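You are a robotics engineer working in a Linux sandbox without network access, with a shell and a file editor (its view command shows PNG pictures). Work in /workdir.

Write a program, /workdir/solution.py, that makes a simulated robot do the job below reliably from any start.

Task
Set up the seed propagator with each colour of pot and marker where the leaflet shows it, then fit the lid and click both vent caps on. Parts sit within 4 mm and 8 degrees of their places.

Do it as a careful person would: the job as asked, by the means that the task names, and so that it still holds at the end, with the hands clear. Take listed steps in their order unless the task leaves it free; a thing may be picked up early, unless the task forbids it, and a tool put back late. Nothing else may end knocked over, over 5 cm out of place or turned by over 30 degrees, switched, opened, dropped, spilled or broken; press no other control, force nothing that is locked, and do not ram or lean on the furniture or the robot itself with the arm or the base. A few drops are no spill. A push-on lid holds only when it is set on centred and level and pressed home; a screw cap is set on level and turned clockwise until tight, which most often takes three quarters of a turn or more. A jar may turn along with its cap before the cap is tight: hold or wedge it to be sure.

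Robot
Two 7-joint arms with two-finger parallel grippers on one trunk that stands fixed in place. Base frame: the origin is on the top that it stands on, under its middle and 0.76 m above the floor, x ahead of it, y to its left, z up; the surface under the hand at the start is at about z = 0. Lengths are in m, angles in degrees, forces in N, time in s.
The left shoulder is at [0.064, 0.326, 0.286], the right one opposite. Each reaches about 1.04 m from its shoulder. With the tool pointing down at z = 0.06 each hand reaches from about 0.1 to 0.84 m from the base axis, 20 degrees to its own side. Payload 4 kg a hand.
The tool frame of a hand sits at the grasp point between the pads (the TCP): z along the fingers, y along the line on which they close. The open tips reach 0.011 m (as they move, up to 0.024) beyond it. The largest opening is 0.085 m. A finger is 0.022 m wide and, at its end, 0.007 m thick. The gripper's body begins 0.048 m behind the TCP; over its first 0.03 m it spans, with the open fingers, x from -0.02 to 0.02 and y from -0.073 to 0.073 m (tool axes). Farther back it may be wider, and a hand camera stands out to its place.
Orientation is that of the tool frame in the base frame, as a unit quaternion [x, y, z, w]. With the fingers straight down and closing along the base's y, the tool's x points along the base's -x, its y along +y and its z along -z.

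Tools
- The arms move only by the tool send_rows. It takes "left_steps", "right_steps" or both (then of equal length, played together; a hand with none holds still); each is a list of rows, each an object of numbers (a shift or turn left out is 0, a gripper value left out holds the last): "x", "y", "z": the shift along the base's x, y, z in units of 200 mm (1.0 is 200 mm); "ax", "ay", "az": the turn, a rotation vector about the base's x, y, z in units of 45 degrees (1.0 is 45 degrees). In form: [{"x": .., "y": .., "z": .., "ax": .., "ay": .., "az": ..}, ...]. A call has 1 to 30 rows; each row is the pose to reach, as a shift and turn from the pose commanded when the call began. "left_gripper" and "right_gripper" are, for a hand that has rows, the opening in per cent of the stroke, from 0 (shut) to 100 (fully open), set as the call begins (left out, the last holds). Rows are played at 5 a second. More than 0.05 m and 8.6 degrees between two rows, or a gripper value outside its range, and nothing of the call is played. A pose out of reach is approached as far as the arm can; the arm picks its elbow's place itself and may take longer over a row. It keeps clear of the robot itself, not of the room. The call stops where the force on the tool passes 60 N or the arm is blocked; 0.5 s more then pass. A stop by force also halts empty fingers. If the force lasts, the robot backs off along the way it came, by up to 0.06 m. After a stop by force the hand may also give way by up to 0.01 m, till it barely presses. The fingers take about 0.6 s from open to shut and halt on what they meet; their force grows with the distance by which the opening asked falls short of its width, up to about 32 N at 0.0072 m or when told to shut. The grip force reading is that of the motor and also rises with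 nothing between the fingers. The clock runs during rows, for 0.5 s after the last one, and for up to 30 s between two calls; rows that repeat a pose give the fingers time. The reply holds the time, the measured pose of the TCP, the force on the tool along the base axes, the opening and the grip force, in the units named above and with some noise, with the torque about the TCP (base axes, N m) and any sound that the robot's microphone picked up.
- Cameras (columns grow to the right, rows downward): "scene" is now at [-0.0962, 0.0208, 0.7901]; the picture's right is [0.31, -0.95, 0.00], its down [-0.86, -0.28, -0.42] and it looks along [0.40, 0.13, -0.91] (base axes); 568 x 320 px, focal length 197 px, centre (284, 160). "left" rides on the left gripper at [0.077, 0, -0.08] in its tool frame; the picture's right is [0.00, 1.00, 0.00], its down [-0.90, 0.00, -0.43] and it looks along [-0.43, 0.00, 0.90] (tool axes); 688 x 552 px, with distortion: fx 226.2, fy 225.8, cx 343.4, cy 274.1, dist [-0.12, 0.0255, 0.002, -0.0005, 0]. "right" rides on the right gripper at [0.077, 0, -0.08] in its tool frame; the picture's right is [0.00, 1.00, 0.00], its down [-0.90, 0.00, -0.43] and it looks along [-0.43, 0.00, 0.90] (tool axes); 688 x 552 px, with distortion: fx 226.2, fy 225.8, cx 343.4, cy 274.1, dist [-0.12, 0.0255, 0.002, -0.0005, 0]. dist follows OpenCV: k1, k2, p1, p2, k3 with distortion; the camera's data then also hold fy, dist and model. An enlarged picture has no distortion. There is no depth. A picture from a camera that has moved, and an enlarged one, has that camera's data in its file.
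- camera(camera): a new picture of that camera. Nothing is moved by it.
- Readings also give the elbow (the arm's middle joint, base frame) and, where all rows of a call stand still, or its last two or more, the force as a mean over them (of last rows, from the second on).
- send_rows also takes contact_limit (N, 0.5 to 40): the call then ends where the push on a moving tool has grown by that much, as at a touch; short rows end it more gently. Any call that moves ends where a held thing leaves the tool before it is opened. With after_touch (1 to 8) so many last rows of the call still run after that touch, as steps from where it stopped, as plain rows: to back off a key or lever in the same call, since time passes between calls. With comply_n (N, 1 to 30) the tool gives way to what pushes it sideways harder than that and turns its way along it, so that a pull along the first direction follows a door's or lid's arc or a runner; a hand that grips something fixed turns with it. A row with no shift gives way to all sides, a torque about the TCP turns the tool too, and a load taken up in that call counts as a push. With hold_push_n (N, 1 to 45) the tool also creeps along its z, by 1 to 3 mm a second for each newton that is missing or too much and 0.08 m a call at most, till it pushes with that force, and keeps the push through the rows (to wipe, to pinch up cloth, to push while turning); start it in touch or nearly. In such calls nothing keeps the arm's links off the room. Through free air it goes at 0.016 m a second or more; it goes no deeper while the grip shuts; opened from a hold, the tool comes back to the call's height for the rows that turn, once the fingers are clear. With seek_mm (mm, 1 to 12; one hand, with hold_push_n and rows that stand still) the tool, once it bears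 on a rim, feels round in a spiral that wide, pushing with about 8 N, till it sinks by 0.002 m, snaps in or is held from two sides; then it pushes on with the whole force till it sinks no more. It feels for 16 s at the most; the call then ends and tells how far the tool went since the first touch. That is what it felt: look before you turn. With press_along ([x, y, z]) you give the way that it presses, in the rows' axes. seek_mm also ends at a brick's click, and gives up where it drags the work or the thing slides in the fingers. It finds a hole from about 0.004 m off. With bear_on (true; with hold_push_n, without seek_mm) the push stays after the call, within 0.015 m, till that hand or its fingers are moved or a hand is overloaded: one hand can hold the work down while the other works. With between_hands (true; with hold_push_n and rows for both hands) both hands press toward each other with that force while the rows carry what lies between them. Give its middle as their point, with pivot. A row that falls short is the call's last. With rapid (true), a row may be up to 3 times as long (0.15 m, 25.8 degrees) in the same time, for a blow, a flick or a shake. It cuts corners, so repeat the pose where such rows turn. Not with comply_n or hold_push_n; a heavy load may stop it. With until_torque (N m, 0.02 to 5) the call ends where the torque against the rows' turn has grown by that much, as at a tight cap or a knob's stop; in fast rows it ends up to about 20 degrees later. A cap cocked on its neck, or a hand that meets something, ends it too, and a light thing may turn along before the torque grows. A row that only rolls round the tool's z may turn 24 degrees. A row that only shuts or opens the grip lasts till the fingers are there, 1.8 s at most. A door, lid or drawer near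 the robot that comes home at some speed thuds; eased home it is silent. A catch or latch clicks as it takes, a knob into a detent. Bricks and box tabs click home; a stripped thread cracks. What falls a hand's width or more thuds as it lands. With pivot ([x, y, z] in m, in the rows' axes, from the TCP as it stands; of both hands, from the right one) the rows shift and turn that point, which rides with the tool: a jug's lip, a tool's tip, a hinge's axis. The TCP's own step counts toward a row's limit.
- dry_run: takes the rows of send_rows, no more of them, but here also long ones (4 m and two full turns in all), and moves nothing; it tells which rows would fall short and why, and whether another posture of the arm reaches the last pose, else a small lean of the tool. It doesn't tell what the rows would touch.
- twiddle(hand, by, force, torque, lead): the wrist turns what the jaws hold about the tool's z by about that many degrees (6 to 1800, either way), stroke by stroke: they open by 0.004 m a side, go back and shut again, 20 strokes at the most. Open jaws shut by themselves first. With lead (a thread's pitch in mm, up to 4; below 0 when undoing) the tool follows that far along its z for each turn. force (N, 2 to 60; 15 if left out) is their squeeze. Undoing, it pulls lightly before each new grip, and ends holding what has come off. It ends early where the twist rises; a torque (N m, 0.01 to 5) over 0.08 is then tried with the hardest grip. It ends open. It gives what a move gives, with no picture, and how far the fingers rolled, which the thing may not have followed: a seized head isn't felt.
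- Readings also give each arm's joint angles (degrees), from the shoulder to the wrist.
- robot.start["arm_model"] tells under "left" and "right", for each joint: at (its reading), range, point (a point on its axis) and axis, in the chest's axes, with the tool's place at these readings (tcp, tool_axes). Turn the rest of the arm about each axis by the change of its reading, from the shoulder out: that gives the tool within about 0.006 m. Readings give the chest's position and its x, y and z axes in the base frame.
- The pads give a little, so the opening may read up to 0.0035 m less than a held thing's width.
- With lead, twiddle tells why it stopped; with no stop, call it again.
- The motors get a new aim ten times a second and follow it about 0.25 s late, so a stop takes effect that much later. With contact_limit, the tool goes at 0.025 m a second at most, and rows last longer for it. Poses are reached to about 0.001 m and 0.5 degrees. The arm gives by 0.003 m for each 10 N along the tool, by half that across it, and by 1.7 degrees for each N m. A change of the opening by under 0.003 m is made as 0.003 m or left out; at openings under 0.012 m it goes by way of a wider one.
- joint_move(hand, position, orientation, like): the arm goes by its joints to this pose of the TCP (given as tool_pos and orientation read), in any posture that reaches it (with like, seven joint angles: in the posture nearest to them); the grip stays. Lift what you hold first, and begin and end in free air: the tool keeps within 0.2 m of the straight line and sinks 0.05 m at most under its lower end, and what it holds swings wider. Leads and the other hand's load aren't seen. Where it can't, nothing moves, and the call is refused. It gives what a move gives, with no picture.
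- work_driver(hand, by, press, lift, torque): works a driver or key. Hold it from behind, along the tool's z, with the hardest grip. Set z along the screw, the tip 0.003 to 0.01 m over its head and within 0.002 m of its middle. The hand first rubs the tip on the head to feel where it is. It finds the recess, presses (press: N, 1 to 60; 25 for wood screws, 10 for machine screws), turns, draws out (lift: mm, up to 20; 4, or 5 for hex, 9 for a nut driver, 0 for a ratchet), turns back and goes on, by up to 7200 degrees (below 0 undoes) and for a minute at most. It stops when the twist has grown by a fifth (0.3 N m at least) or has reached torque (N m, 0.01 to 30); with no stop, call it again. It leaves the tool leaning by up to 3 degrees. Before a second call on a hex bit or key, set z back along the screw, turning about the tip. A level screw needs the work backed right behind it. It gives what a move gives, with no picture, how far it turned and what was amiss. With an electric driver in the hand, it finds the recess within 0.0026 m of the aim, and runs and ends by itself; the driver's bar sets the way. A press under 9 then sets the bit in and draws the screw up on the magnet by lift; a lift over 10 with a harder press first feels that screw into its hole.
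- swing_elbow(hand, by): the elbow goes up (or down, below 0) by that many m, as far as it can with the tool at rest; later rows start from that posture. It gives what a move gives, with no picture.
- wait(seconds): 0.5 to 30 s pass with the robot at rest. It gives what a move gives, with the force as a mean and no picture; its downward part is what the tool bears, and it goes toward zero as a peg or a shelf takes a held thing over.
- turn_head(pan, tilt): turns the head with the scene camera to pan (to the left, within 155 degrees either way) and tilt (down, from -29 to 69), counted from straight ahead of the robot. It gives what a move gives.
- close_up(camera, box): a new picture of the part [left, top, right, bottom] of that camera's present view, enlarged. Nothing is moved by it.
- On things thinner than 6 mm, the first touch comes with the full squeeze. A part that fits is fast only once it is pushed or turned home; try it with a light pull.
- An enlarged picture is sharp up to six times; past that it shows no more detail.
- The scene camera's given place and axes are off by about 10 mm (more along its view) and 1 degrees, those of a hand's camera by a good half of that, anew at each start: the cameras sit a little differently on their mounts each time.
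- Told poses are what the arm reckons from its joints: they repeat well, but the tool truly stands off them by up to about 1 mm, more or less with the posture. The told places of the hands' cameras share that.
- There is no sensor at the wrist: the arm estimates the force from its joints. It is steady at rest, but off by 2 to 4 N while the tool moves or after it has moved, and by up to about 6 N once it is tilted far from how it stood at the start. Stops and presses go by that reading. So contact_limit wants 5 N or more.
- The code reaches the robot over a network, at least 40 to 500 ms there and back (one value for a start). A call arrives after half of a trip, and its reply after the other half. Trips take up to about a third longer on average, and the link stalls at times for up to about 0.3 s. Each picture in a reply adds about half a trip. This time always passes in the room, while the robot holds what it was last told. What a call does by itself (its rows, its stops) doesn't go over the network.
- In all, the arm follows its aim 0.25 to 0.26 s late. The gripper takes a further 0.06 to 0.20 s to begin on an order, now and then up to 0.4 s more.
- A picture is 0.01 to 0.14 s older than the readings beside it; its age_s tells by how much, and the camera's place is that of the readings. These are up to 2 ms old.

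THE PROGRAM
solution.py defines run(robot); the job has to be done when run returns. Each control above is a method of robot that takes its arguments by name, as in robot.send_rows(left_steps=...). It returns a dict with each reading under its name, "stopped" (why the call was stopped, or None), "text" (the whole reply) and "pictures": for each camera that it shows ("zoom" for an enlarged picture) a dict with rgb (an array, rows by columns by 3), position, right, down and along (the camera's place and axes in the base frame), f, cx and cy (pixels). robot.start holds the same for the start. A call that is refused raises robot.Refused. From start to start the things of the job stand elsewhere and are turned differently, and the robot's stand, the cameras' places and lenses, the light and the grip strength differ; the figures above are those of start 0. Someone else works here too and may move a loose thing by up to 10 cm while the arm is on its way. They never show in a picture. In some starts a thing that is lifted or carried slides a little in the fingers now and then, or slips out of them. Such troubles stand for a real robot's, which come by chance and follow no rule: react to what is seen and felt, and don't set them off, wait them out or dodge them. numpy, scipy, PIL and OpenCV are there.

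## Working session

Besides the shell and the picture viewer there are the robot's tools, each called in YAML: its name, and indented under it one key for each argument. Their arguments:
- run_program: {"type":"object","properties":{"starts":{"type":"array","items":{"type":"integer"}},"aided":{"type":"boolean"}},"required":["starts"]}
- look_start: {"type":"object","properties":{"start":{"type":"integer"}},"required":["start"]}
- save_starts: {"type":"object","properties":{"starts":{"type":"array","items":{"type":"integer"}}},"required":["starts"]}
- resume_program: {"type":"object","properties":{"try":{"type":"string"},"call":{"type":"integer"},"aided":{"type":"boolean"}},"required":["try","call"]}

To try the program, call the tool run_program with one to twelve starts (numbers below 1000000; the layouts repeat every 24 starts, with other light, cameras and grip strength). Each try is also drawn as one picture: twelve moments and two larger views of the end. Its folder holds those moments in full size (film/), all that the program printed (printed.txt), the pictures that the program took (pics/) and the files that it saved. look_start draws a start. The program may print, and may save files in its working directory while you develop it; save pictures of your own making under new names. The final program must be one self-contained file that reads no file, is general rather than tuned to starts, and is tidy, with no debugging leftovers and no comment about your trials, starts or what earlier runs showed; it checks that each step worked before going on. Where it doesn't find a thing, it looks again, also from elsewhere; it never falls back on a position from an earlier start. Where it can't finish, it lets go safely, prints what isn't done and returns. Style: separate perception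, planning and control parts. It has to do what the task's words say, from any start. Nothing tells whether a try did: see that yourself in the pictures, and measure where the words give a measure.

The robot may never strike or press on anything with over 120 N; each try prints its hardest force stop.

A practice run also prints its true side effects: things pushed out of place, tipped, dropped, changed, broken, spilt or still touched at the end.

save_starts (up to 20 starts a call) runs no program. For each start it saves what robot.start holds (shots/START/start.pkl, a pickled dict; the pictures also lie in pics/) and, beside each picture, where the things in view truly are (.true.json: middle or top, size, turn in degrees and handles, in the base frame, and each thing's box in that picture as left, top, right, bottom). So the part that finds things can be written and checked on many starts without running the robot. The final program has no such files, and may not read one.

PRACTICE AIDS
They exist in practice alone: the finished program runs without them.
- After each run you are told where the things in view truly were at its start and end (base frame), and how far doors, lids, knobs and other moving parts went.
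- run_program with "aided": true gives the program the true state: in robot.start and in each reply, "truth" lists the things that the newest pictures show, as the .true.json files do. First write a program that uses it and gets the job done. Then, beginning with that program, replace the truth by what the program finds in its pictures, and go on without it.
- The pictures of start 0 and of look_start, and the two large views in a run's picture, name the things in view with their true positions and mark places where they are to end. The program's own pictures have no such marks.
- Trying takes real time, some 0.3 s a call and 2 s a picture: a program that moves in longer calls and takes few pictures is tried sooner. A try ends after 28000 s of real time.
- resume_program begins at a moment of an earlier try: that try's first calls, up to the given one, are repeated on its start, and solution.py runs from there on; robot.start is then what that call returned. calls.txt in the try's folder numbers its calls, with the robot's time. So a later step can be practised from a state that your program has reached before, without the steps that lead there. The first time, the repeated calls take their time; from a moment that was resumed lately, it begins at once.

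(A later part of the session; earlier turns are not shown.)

```bash
cd /workdir; ls; wc -l src/*.py; cat src/a_geometry.py src/b_shapes.py src/c_things.py
```

```text
dev
pics
runs
shots
solution.py
src
start0
   232 src/a_geometry.py
   102 src/b_shapes.py
   258 src/c_things.py
   238 src/d_vision.py
   137 src/e_search.py
   201 src/f_eyes.py
   345 src/g_planning.py
   103 src/h_control.py
   342 src/i_job.py
  1958 total
"""Sets up a seed propagator as its leaflet shows: pots, markers, lid, vent caps.

Parts of this file: geometry, models of the things, perception, planning, control, the job.
Lengths are in metres. Poses are 4 x 4 matrices in the robot's base frame.
"""
import contextlib
import itertools
from collections import namedtuple
from functools import cached_property, lru_cache

import cv2
import numpy as np
from scipy.optimize import least_squares
from scipy.spatial.transform import Rotation

# ======================================================================================
# Geometry
# ======================================================================================

MM = 0.001
DEG = np.pi / 180
X, Y, Z = np.eye(3)


class Trouble(Exception):
    """A step could not be done, or did not have its effect."""


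def unit(v):
    v = np.asarray(v, float)
    return v / np.maximum(np.linalg.norm(v, axis=-1, keepdims=True), 1e-12)


def dots(a, b):
    return np.einsum("...i,...i->...", a, b)


def angle_between(a, b):
    return np.arccos(np.clip(dots(unit(a), unit(b)), -1, 1))


def compass(count):
    """So many level directions, evenly spread."""
    angles = np.linspace(0, 2 * np.pi, count, endpoint=False)
    return np.c_[np.cos(angles), np.sin(angles), 0 * angles]


def pose(rot=None, pos=(0, 0, 0)):
    out = np.eye(4)
    if rot is not None:
        out[:3, :3] = rot
    out[:3, 3] = pos
    return out


def shift(x=0.0, y=0.0, z=0.0):
    return pose(None, (x, y, z))


def turn(axis, angle):
    return pose(Rotation.from_rotvec(np.multiply(axis, angle)).as_matrix())


def spins(count, share=1.0):
    """So many turns about z, evenly spread over that share of a full turn."""
    return [turn(Z, 2 * np.pi * share * index / count) for index in range(count)]


def inverse(frame):
    return pose(frame[:3, :3].T, -frame[:3, :3].T @ frame[:3, 3])


def move(frame, points):
    """Points carried by a pose, or by each of a stack of poses."""
    if frame.ndim == 3:
        return points @ frame[:, :3, :3].transpose(0, 2, 1) + frame[:, None, :3, 3]
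    return np.asarray(points) @ frame[:3, :3].T + frame[:3, 3]


def from_twist(twist):
    """The pose made of a shift (first three numbers) and a rotation vector (last three)."""
    return pose(Rotation.from_rotvec(twist[3:]).as_matrix(), twist[:3])


def to_twist(frame):
    return np.r_[frame[:3, 3], Rotation.from_matrix(frame[:3, :3]).as_rotvec()]


def aligning(a, b):
    """The smallest turn that takes direction a to direction b."""
    axis = np.cross(unit(a), unit(b))
    if np.linalg.norm(axis) < 1e-9:
        axis = np.cross(a, X if abs(unit(a)[0]) < 0.9 else Y)
    return turn(unit(axis), angle_between(a, b))


def turned_about(frame, rotation, point):
    return shift(*point) @ rotation @ shift(*-np.asarray(point)) @ frame


def raised(frames, rise):
    return shift(z=rise) @ frames


def backed(frames, distance):
    """Tool poses moved upward, but such that what is between the fingers stays midway between them."""
    across, moved = frames[..., :3, 1], np.array(frames)
    moved[..., :3, 3] += distance * unit(Z - across[..., 2:] * across)
    return moved


def tilt_of(frame):
    return angle_between(frame[..., :3, 2], Z)


def squared(frame, about):
    """The pose turned about a point until the axis that is nearest to upright is upright."""
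    up = frame[:3, np.argmax(np.abs(frame[2, :3]))]
    return turned_about(frame, aligning(up * np.sign(up[2]), Z), move(frame, about))


def stiffness(shifts, turns):
    """The information matrix of a pose that is known to so many metres and radians."""
    return np.diag(1 / np.r_[np.broadcast_to(shifts, 3), np.broadcast_to(turns, 3)] ** 2)


def restrained(frame, about, shifts, turns):
    """The same for a thing at this pose, with the shifts and turns counted along the axes of another pose."""
    rot, pos = (inverse(about) @ frame)[:3, :3], (inverse(about) @ frame)[:3, 3]
    carry = np.block([[rot, np.cross(pos, rot.T).T], [0 * rot, rot]])
    return carry.T @ stiffness(shifts, turns) @ carry


class Block:
    """A box with faces along the axes of the thing that it belongs to."""

    def __init__(self, low, high):
        self.middle = np.add(low, high) / 2
        self.half = np.abs(np.subtract(high, low)) / 2

    def distance(self, points):
        out = np.abs(points - self.middle) - self.half
        beyond = np.maximum(out, 0)
        return np.sqrt(dots(beyond, beyond)) + np.minimum(np.maximum(np.maximum(out[..., 0], out[..., 1]), out[..., 2]), 0)

    def cuts(self, starts, spans, shrink):
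        """Which of the segments pass through the box, made smaller by shrink."""
        half = np.maximum(self.half - shrink, 1e-4)
        spans = np.where(np.abs(spans) < 1e-12, 1e-12, spans)
        a, b = (self.middle - half - starts) / spans, (self.middle + half - starts) / spans
        return np.maximum(np.minimum(a, b).max(axis=-1), 0) < np.minimum(np.maximum(a, b).min(axis=-1), 1)

    def corners(self):
        return self.middle + self.half * np.array(list(itertools.product((-1, 1), repeat=3)))

    def surface(self, spacing):
        lines = [np.linspace(-1, 1, int(np.ceil(2 * half / spacing)) + 1) for half in self.half]
        grid = np.array(list(itertools.product(*lines)))
        return self.middle + self.half * grid[np.abs(grid).max(axis=1) == 1]


class Tube:
    """A cylinder along z, hollow if it has a bore."""

    def __init__(self, radius, low, high, bore=0.0, at=(0.0, 0.0)):
        self.middle = np.array([at[0], at[1], (low + high) / 2])
        self.radius, self.bore, self.half = radius, bore, (high - low) / 2

    def distance(self, points):
        rel = points - self.middle
        side, end = np.hypot(rel[..., 0], rel[..., 1]) - self.radius, np.abs(rel[..., 2]) - self.half
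        return np.hypot(np.maximum(side, 0), np.maximum(end, 0)) + np.minimum(np.maximum(side, end), 0)

    def cuts(self, starts, spans, shrink):
        """Which of the segments pass through the wall, made smaller by shrink."""
        rel, half = starts - self.middle, max(self.half - shrink, 1e-4)
        rise = np.where(np.abs(spans[:, 2]) < 1e-12, 1e-12, spans[:, 2])
        a, b = (-half - rel[:, 2]) / rise, (half - rel[:, 2]) / rise
        square = np.maximum(dots(spans[:, :2], spans[:, :2]), 1e-12)
        nearest = -dots(rel[:, :2], spans[:, :2]) / square
        miss = dots(rel[:, :2], rel[:, :2]) - nearest ** 2 * square
        chord = np.sqrt(np.maximum((self.radius - shrink) ** 2 - miss, 0) / square)
        enter = np.maximum(np.maximum(np.minimum(a, b), nearest - chord), 0)
        leave = np.minimum(np.minimum(np.maximum(a, b), nearest + chord), 1)
        widest = miss + square * np.maximum((enter - nearest) ** 2, (leave - nearest) ** 2)
        return (enter < leave) & ((self.bore == 0) | (widest > (self.bore + shrink) ** 2))

    def corners(self):
        ring = self.radius * compass(20)
        return self.middle + np.r_[ring - self.half * Z, ring + self.half * Z]

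    def surface(self, spacing):
        ring = self.radius * compass(max(8, int(2 * np.pi * self.radius / spacing)))
        heights = np.linspace(-self.half, self.half, int(np.ceil(2 * self.half / spacing)) + 1)
        return self.middle + np.concatenate([ring + height * Z for height in heights])


class Body:
    """Solids at a pose: something that hides things or is in the way."""

    def __init__(self, name, frame, solids):
        self.name, self.frame, self.solids = name, frame, solids
        corners = np.concatenate([solid.corners() for solid in solids])
        self.bounds = Block(corners.min(axis=0), corners.max(axis=0))

    def distance(self, points, exact_within=0.05):
        local = move(inverse(self.frame), points)
        found = self.bounds.distance(local)
        near = found < exact_within
        if near.any():
            found[near] = np.min([solid.distance(local[near]) for solid in self.solids], axis=0)
        return found

    def cuts(self, starts, ends, shrink=0.0):
        back = inverse(self.frame)
        starts, ends = np.broadcast_arrays(move(back, starts), move(back, ends))
        found = self.bounds.cuts(starts, ends - starts, min(shrink, 0))
        if found.any():
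            starts, ends = starts[found], ends[found]
            found[found] = np.any([solid.cuts(starts, ends - starts, shrink) for solid in self.solids], axis=0)
        return found


def distance_to_line(points, start, end):
    along = np.clip(dots(points - start, end - start) / dots(end - start, end - start), 0, 1)
    return np.linalg.norm(points - start - along[..., None] * (end - start), axis=-1)


def rod(name, start, end, radius):
    """A round body from one point to another, and its radius beyond both."""
    length = np.linalg.norm(np.subtract(end, start))
    return Body(name, shift(*start) @ aligning(Z, np.subtract(end, start)), [Tube(radius, -radius, length + radius)])


# ======================================================================================
# Models of the things
# ======================================================================================

DARK = 0.3      # brightness of soil and print, as a share of the plastic's
STEP = 2 * MM   # spacing of the points along an edge
BOARD_TOP = 10 * MM


def edge(points, along, first, second, convex=True, bare=False):
    """Points on an edge between two faces, each (normal, way into the face, width, tone).

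    A bare edge stands against another colour even where its own thing lies behind it.
    """
    count = len(points)
    fields = dict(point=points, along=np.broadcast_to(along, (count, 3)),
                  convex=np.full(count, convex), bare=np.full(count, bare))
    for index, key in enumerate(("normal", "inward", "width", "tone")):
        size = (count, 3) if index < 2 else (count,)
        fields[key] = np.stack([np.broadcast_to(face[index], size) for face in (first, second)], axis=1)
    return fields


def sweep(profile, stations, tones=None, bare=()):
    """The edges made by a profile of (outward, up) points that runs with the solid on its left."""
    profile = np.asarray(profile, float)
    runs = np.diff(profile, axis=0)
    tones = tones or [1.0] * len(runs)
    edges = []
    for index in range(1, len(runs)):
        origins, outward = stations(profile[index, 0])
        faces = []
        for side, sign in ((index - 1, -1), (index, 1)):
            out, up = unit(runs[side])
            faces.append((up * outward - out * Z, sign * (out * outward + up * Z), np.hypot(*runs[side]), tones[side]))
        convex = runs[index - 1, 0] * runs[index, 1] > runs[index - 1, 1] * runs[index, 0]
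        edges.append(edge(origins + profile[index, 1] * Z, np.cross(Z, outward), *faces, convex, index in bare))
    return edges


def circle(at=(0.0, 0.0), step=STEP):
    def stations(radius):
        outward = compass(max(12, int(2 * np.pi * radius / step)))
        return radius * outward + (at[0], at[1], 0), outward
    return stations


def rectangle(half_x, half_y, at=(0.0, 0.0), step=3 * STEP, corner=7 * MM):
    def stations(offset):
        origins, outward = [], []
        for way, far, wide in ((X, half_x, half_y), (-X, half_x, half_y), (Y, half_y, half_x), (-Y, half_y, half_x)):
            spots = np.linspace(corner - wide, wide - corner, max(2, int(2 * wide / step)))
            origins.append((far + offset) * way + spots[:, None] * np.cross(Z, way) + (at[0], at[1], 0))
            outward.append(np.tile(way, (len(spots), 1)))
        return np.concatenate(origins), np.concatenate(outward)
    return stations


def plate(outline, half, step=STEP, corner=0.7 * MM):
    """The edges of a plate that is 2 * half thick along y, with an anticlockwise outline in x and z."""
    corners = np.array([(x, 0, z) for x, z in outline])
    runs = np.roll(corners, -1, axis=0) - corners
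    lengths, ways = np.linalg.norm(runs, axis=1), unit(runs)
    normals = np.cross(Y, ways)
    edges = []
    for index, start in enumerate(corners):
        spots = np.linspace(corner, lengths[index] - corner, max(2, int(lengths[index] / step)))[:, None]
        for side in (Y, -Y):
            edges.append(edge(start + spots * ways[index] + half * side, ways[index],
                              (side, -normals[index], 0.01, 1.0), (normals[index], -side, 2 * half, 1.0)))
        spots = np.linspace(corner - half, half - corner, max(4, int(2 * half / step)))[:, None]
        edges.append(edge(start + spots * Y, Y, (normals[index - 1], -ways[index - 1], lengths[index - 1], 1.0),
                          (normals[index], ways[index], lengths[index], 1.0), ways[index] @ normals[index - 1] < 0))
    return edges


class Shape:
    """What a kind of thing looks like, how much room it takes and how it can be held.

    solids are its coloured parts and hull is all of it. cones are round walls as (radius, z, radius, z),
    soil is a dark face as (radius, z). rests are the ways it may be turned when it is found, stands those in which
    it can be set down on a level top, and turns those about its z that leave it looking the same.
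    floor is the middle of the range of heights at which it may rest.
    """

    def __init__(self, edges, solids, rests, hull=None, cones=(), soil=None, turns=1, holds=(), stands=(np.eye(4),),
                 floor=BOARD_TOP / 2):
        self.edges = {key: np.concatenate([part[key] for part in edges]) for key in edges[0]}
        self.solids, self.hull, self.cones, self.soil, self.holds = solids, hull or solids, cones, soil, holds
        self.turns, self.round, self.floor = spins(turns), turns > 2, floor
        self.corners = np.concatenate([solid.corners() for solid in self.hull])
        self.middle = (self.corners.min(axis=0) + self.corners.max(axis=0)) / 2
        self.reach = np.linalg.norm(self.corners - self.middle, axis=1).max()
        self.surface = np.concatenate([solid.surface(self.reach / 4) for solid in self.hull])
        self.rests, self.stands = ([self.resting(rotation) for rotation in rotations] for rotations in (rests, stands))

    def resting(self, rotation):
        """The pose so turned, with the middle above the origin and the lowest point at z = 0."""
        middle = move(rotation, self.middle)
        return shift(-middle[0], -middle[1], -move(rotation, self.corners)[:, 2].min()) @ rotation


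DOWN = pose(np.diag([-1.0, 1.0, -1.0]))
ACROSS = turn(Z, 90 * DEG)
WIDEST = 85 * MM
PAD_HALF = 11 * MM


def tip_reach(opening):
    """How far the finger tips reach beyond the tool's point; the fingers swing on 57 mm links."""
    return min(np.sqrt(57.2 ** 2 - (opening / MM / 2 - 4.9) ** 2) - 32, 24.5) * MM


def pads(opening):
    half, tip = opening / 2, tip_reach(opening)
    return [Block((-PAD_HALF, side * half, tip - 0.044), (PAD_HALF, side * (half + 0.0075), tip)) for side in (-1, 1)]


def knuckles(opening):
    half, tip = opening / 2, tip_reach(opening)
    links = [Block((-0.0195, side * max(half - 0.005, 0), tip - 0.07), (0.0195, side * (half + 0.031), tip - 0.044))
             for side in (-1, 1)]
    wide = max(half + 0.031, 0.063)
    return links + [Block((-0.02, -0.04, -0.08), (0.02, 0.04, -0.048)), Block((-0.02, -wide, -0.11), (0.02, wide, -0.06))]


HOUSING = [Block((-0.056, -0.038, -0.145), (0.04, 0.038, -0.078)), Block((-0.045, -0.045, -0.18), (0.09, 0.045, -0.14))]
CAMERA_CASE = Block((0.04, -0.023, -0.118), (0.1, 0.023, -0.072))
MAST = Body("mast", np.eye(4), [Tube(0.047, 0, 0.09), Block((-0.11, -0.03, 0.06), (0.06, 0.03, 0.105)),
                                Block((-0.2, -0.03, 0.1), (0.025, 0.03, 0.7))])


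class Hold:
    """A way to hold a thing: the tool's pose in the thing's frame, and the width between the pads.

    The fingers lean by so much from the thing's z. The pinch is where they cross it: at that height, so far inset
    from their tips and aside of their middle. A grazing hold has only a corner of each pad on a flat thing that lies.
    """

    def __init__(self, width, height, lean, inset=10 * MM, facing=np.eye(4), aside=0.0):
        self.width, self.lean, self.grazing = width, lean, inset < 0
        self.pinch = shift(x=aside, z=tip_reach(width) - inset)
        self.frame = shift(z=height) @ facing @ turn(Y, -lean) @ DOWN @ inverse(self.pinch)
        self.cost = 0.25 * abs(lean) / DEG + 10 * (inset < 10 * MM)

    @classmethod
    def up_to(cls, width, limit, lean, facing=np.eye(4)):
        """The hold in which the pads come along the thing's z as far as the given height."""
        ahead = 10 * MM * np.cos(lean) + PAD_HALF * abs(np.sin(lean)) * np.sign(np.cos(lean))
        return cls(width, limit + ahead, lean, facing=facing)

    @classmethod
    def by_corner(cls, width, height, lean, facing):
        return cls(width, height, lean, -3 * MM, facing, -PAD_HALF * np.sign(np.round(np.sin(2 * lean), 3)))


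def leans(most, least=0):
    return [angle * DEG for angle in range(-most, most + 1, 15) if abs(angle) >= least]


def tipped(angle, count):
    return [spin @ turn(Y, angle * DEG) for spin in spins(count)]


def pot_shape():
    foot, wall, collar, bore, heel, neck, top, soil = np.array([23, 26.2, 28, 24.4, 2, 42, 54, 48]) * MM
    profile = [(0, 0), (foot - MM, 0), (foot, heel), (wall, neck), (collar, neck), (collar, top), (bore, top), (bore, soil)]
    heights = np.linspace(heel, neck, 4)
    solids = [Tube(radius, low, high) for radius, low, high in zip(np.linspace(foot, wall, 4), heights, heights[1:])]
    holds = [Hold(2 * collar, (neck + top) / 2, lean, inset=17 * MM) for lean in leans(90)]
    holds += [Hold(2 * collar, (neck + top) / 2, lean, inset=7 * MM) for lean in leans(90, 75)]
    holds += [Hold(51 * MM, 24 * MM, lean, inset=8 * MM) for lean in leans(135, 90)]
    return Shape(sweep(profile, circle(), bare=(6,)), solids + [Tube(foot - MM, 0, heel), Tube(collar, neck, top, bore)],
                 rests=[np.eye(4)] + tipped(17, 8) + tipped(83, 16) + tipped(180, 1), stands=[np.eye(4)] + tipped(83, 8),
                 cones=[(foot, heel, wall, neck), (collar, neck, collar, top)], soil=(bore, soil), turns=24, holds=holds)


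def cap_shape():
    radius, bore, depth, wall, top = np.array([19, 15, 11, 14.6, 16.2]) * MM
    profile = [(0, depth), (bore, depth), (bore, 0), (radius, 0), (radius, wall)]
    profile += [(ring * MM, top) for ring in (14.1, 12.1, 10.4, 5.5, 3.9, 0)]
    holds = [Hold.up_to(2 * radius, 3 * MM, lean) for lean in leans(45)]
    holds += [Hold.up_to(2 * radius, top - 4 * MM, lean) for lean in leans(180, 135)]
    holds += [Hold(2 * radius, wall / 2, lean) for lean in leans(90, 90)]
    stands = [np.eye(4)] + tipped(90, 8) + tipped(180, 1)
    return Shape(sweep(profile, circle(step=1.5 * MM), [1] * 6 + [DARK, 1, DARK, 1]),
                 [Tube(radius, 0, wall, bore), Tube(radius, depth, wall)], hull=[Tube(radius, 0, top)],
                 rests=stands + tipped(25, 8), stands=stands, cones=[(radius, 0, radius, wall)], turns=24, holds=holds)


def marker_shape():
    """It is held by its edges, so that the hand's camera faces it."""
    stem, label, neck, top, half = np.array([6, 19, 56.7, 80, 1.5]) * MM
    outline = [(-stem, 0), (stem, 0), (stem, neck), (label, neck), (label, top), (-label, top), (-label, neck), (-stem, neck)]
    solids = [Block((-stem, -half, 0), (stem, half, neck + MM)), Block((-label, -half, neck), (label, half, top))]
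    holds = [Hold.up_to(2 * label, neck + 3 * MM, lean, ACROSS) for lean in leans(45)]
    holds += [Hold.by_corner(2 * side, height * MM, lean, ACROSS)
              for side, height in ((label, 69), (stem, 38), (stem, 14)) for lean in leans(135, 45 if side == stem else 30)]
    lying = turn(X, 90 * DEG)
    return Shape(plate(outline, half), solids, rests=spins(12, 0.5) + [spin @ lying for spin in spins(24)],
                 stands=[spin @ lying for spin in spins(8)], turns=2, holds=holds)


def fence(half_x, half_y, width, low, high):
    """Four walls round a rectangle."""
    return [wall for side in (-1, 1) for wall in (
        Block((side * half_x, -half_y, low), (side * (half_x - width), half_y, high)),
        Block((-half_x, side * half_y, low), (half_x, side * (half_y - width), high)))]


LID_TOP = 101.4 * MM
NECKS = [(0.0, 75 * MM), (0.0, -75 * MM)]


def lid_shape():
    half_x, half_y, rail, under, over = np.array([95, 118, 3.5, 97.6, 101.1]) * MM
    outer, inner, neck, chamfer = np.array([14.9, 10.4, 112, 1.5]) * MM
    grip_x, grip_y, grip_top = np.array([7.8, 25.6, 126]) * MM
    edges = sweep([(-rail, under), (0, under), (0, over), (-rail, over), (-rail, over - MM)], rectangle(half_x, half_y))
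    edges += sweep([(-grip_x, LID_TOP), (0, LID_TOP), (0, grip_top), (-grip_x, grip_top)],
                   rectangle(grip_x, grip_y, step=STEP, corner=2.5 * MM))
    raised = [Block((-grip_x, -grip_y, LID_TOP), (grip_x, grip_y, grip_top))]
    for at in NECKS:
        edges += sweep([(inner, LID_TOP), (outer, LID_TOP), (outer, neck - chamfer), (outer - chamfer, neck),
                        (inner, neck), (inner, LID_TOP), (outer, LID_TOP)], circle(at))
        raised += [Tube(outer, LID_TOP, neck - chamfer, inner, at), Tube(outer - chamfer, LID_TOP, neck, inner, at)]
    return Shape(edges, raised + fence(half_x, half_y, rail, under, over), rests=spins(36, 0.5), turns=2,
                 hull=raised + [Block((-half_x, -half_y, 0), (half_x, half_y, LID_TOP))],
                 holds=[Hold.up_to(2 * grip_x, LID_TOP + 4 * MM, lean, ACROSS) for lean in leans(45)])


FLOOR = 16.4 * MM
RINGS = [(side * 44 * MM, row * MM) for row in (74, -34) for side in (-1, 1)]
SLOTS = [(side * 44 * MM, row * MM) for row in (25, -83) for side in (-1, 1)]


def base_shape():
    """x runs to the base's right and y to its back; each slot lies in front of its ring."""
    half_x, half_y, rim, rim_top, rim_chamfer = np.array([101.5, 124.5, 5.3, 26.9, 2.9]) * MM
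    outer, inner, ring_top, chamfer = np.array([29.25, 24.4, 34, 2]) * MM
    slot_x, slot_y, slot_top = np.array([10.5, 6, 31.8]) * MM
    edges = sweep([(-rim, 0), (0, 0), (0, rim_top), (rim_chamfer - rim, rim_top), (-rim, rim_top - rim_chamfer),
                   (-rim, FLOOR), (-2 * rim, FLOOR)], rectangle(half_x, half_y))
    solids = [Block((-half_x, -half_y, 0), (half_x, half_y, FLOOR))] + fence(half_x, half_y, rim - MM, 0, rim_top)
    for at in RINGS:
        edges += sweep([(outer + rim, FLOOR), (outer, FLOOR), (outer, ring_top), (inner + chamfer, ring_top),
                        (inner, ring_top - chamfer), (inner, FLOOR), (inner - rim, FLOOR)], circle(at, 2 * STEP))
        solids += [Tube(outer, FLOOR, ring_top - chamfer, inner, at), Tube(outer, FLOOR, ring_top, inner + chamfer, at)]
    for x, y in SLOTS:
        edges += sweep([(rim, FLOOR), (0, FLOOR), (0, slot_top), (-chamfer, slot_top)],
                       rectangle(slot_x, slot_y, (x, y), STEP, MM))
        solids.append(Block((x - slot_x, y - slot_y, FLOOR), (x + slot_x, y + slot_y, slot_top)))
    return Shape(edges, solids, rests=spins(48))


def board_shape():
    half_x, half_y = 0.13, 0.15
    return Shape(sweep([(-0.01, 0), (0, 0), (0, BOARD_TOP), (-0.01, BOARD_TOP)], rectangle(half_x, half_y)),
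                 [Block((-half_x, -half_y, 0), (half_x, half_y, BOARD_TOP))], rests=spins(24, 0.5), turns=2, floor=0)


def leaflet_shape():
    """x runs to the reader's right and z up the page. Only its lowest part stands out against the bench."""
    half, height, low, thick = 0.21, 0.297, 0.1, MM
    edges = plate([(-half, 0), (half, 0), (half, low), (-half, low)], thick, step=3 * STEP)
    return Shape([part for part in edges if part["point"][:, 2].min() < low - MM], [Block((-half, -thick, 0), (half, thick, low))],
                 rests=[turn(Z, yaw * DEG) @ turn(X, -27 * DEG) for yaw in range(-110, -69, 4)],
                 hull=[Block((-half, -thick, 0), (half, thick, height))], floor=MM)


POT, CAP, MARKER, LID = pot_shape(), cap_shape(), marker_shape(), lid_shape()
BASE, BOARD, LEAFLET = base_shape(), board_shape(), leaflet_shape()
HOLDER = Block((-0.011, -0.0065, 0), (0.011, 0.0065, 0.014))
COLOURS = ("red", "white", "blue", "yellow")
BENCH_DEPTH, BENCH_LENGTH = 0.665, 1.29


class Thing:
    """One thing. Its frame is None until it is found; it rides along with its carrier, a hand or another thing."""

    def __init__(self, name, shape, colour):
        self.name, self.shape, self.colour = name, shape, colour
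        self.carrier = self.local = None
        self.lost = True

    @property
    def frame(self):
        return self.local if self.carrier is None else self.carrier.frame @ self.local

    @frame.setter
    def frame(self, frame):
        self.local = frame if self.carrier is None else inverse(self.carrier.frame) @ frame

    def ride_on(self, carrier):
        frame, self.carrier = self.frame, carrier
        self.frame = frame

    @property
    def middle(self):
        return move(self.frame, self.shape.middle)

    @property
    def corners(self):
        return move(self.frame, self.shape.corners)

    def body(self, frame=None):
        return Body(self.name, self.frame if frame is None else frame, self.shape.hull)


class Seat:
    """A place for a part: its pose on its host (or on the bench), and how far above that the two first meet."""

    def __init__(self, host, local, entry=0.0):
        self.host, self.local, self.entry = host, local, entry

    @property
    def frame(self):
        return self.local if self.host is None else self.host.frame @ self.local


class Bench:
    """What is known of the bench, the things on it and the room round it."""

    def __init__(self):
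        self.base, self.lid = Thing("base", BASE, "green"), Thing("lid", LID, "green")
        self.leaflet = Thing("leaflet", LEAFLET, "white")
        self.boards = [Thing(f"board {number}", BOARD, "board") for number in (1, 2)]
        self.pots = {colour: Thing(f"{colour} pot", POT, colour) for colour in COLOURS}
        self.markers = {colour: Thing(f"{colour} marker", MARKER, colour) for colour in COLOURS}
        self.caps = [Thing(f"vent cap {number}", CAP, "orange") for number in (1, 2)]
        self.parts = [*self.pots.values(), *self.markers.values(), self.lid, *self.caps]
        self.things = [self.base, self.lid, self.leaflet, *self.pots.values(), *self.markers.values(), *self.caps, *self.boards]
        self.holders = []
        self.ends = (-0.6, 0.5)     # to the right and left; the nearest that they can be, until they are seen
        self.unsafe_below = 0.14    # what has not been seen may be as high as the lid

    def bodies(self, without=()):
        return [thing.body() for thing in self.things if thing.frame is not None and thing not in without] + self.holders

    def seats(self, pots, markers):
        """Each part's seat, in the order of the work, given the colours that go into the rings and slots."""
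        seats = {self.pots[colour]: Seat(self.base, shift(*at, FLOOR), 18 * MM) for colour, at in zip(pots, RINGS)}
        seats.update({self.markers[colour]: Seat(self.base, shift(*at, FLOOR), 15.5 * MM) for colour, at in zip(markers, SLOTS)})
        seats[self.lid] = Seat(self.base, shift(z=FLOOR), 10.5 * MM)
        seats.update({cap: Seat(self.lid, shift(*at, LID_TOP), 10.5 * MM) for cap, at in zip(self.caps, NECKS)})
        return seats

    def room(self):
        """The top, the walls at its ends and back, and the space taken by what hangs on them."""
        right, left = self.ends
        spaces = {"top": ((-1, -2, -1), (2, 2, 0)), "back wall": ((BENCH_DEPTH, -2, 0), (2, 2, 2)),
                  "left wall": ((-1, left, 0), (2, 2, 2)), "right wall": ((-1, -2, 0), (2, right, 2)),
                  "drawers": ((0.52, -2, 0.31), (2, 2, 2)), "shelf": ((0.46, -2, 0.83), (2, 2, 2)),
                  "blackboard": ((-1, left - 0.035, 0.42), (2, 2, 2)), "rack": ((-1, -2, 0.2), (-0.01, -0.39, 2)),
                  "cabinet": ((0.24, -2, 0.52), (2, right + 0.175, 2))}
        if self.leaflet.frame is None:
            spaces["back of the bench"] = ((0.45, -2, 0), (2, 2, 0.22))
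        return [MAST] + [Body(name, np.eye(4), [Block(*corners)]) for name, corners in spaces.items()]
```

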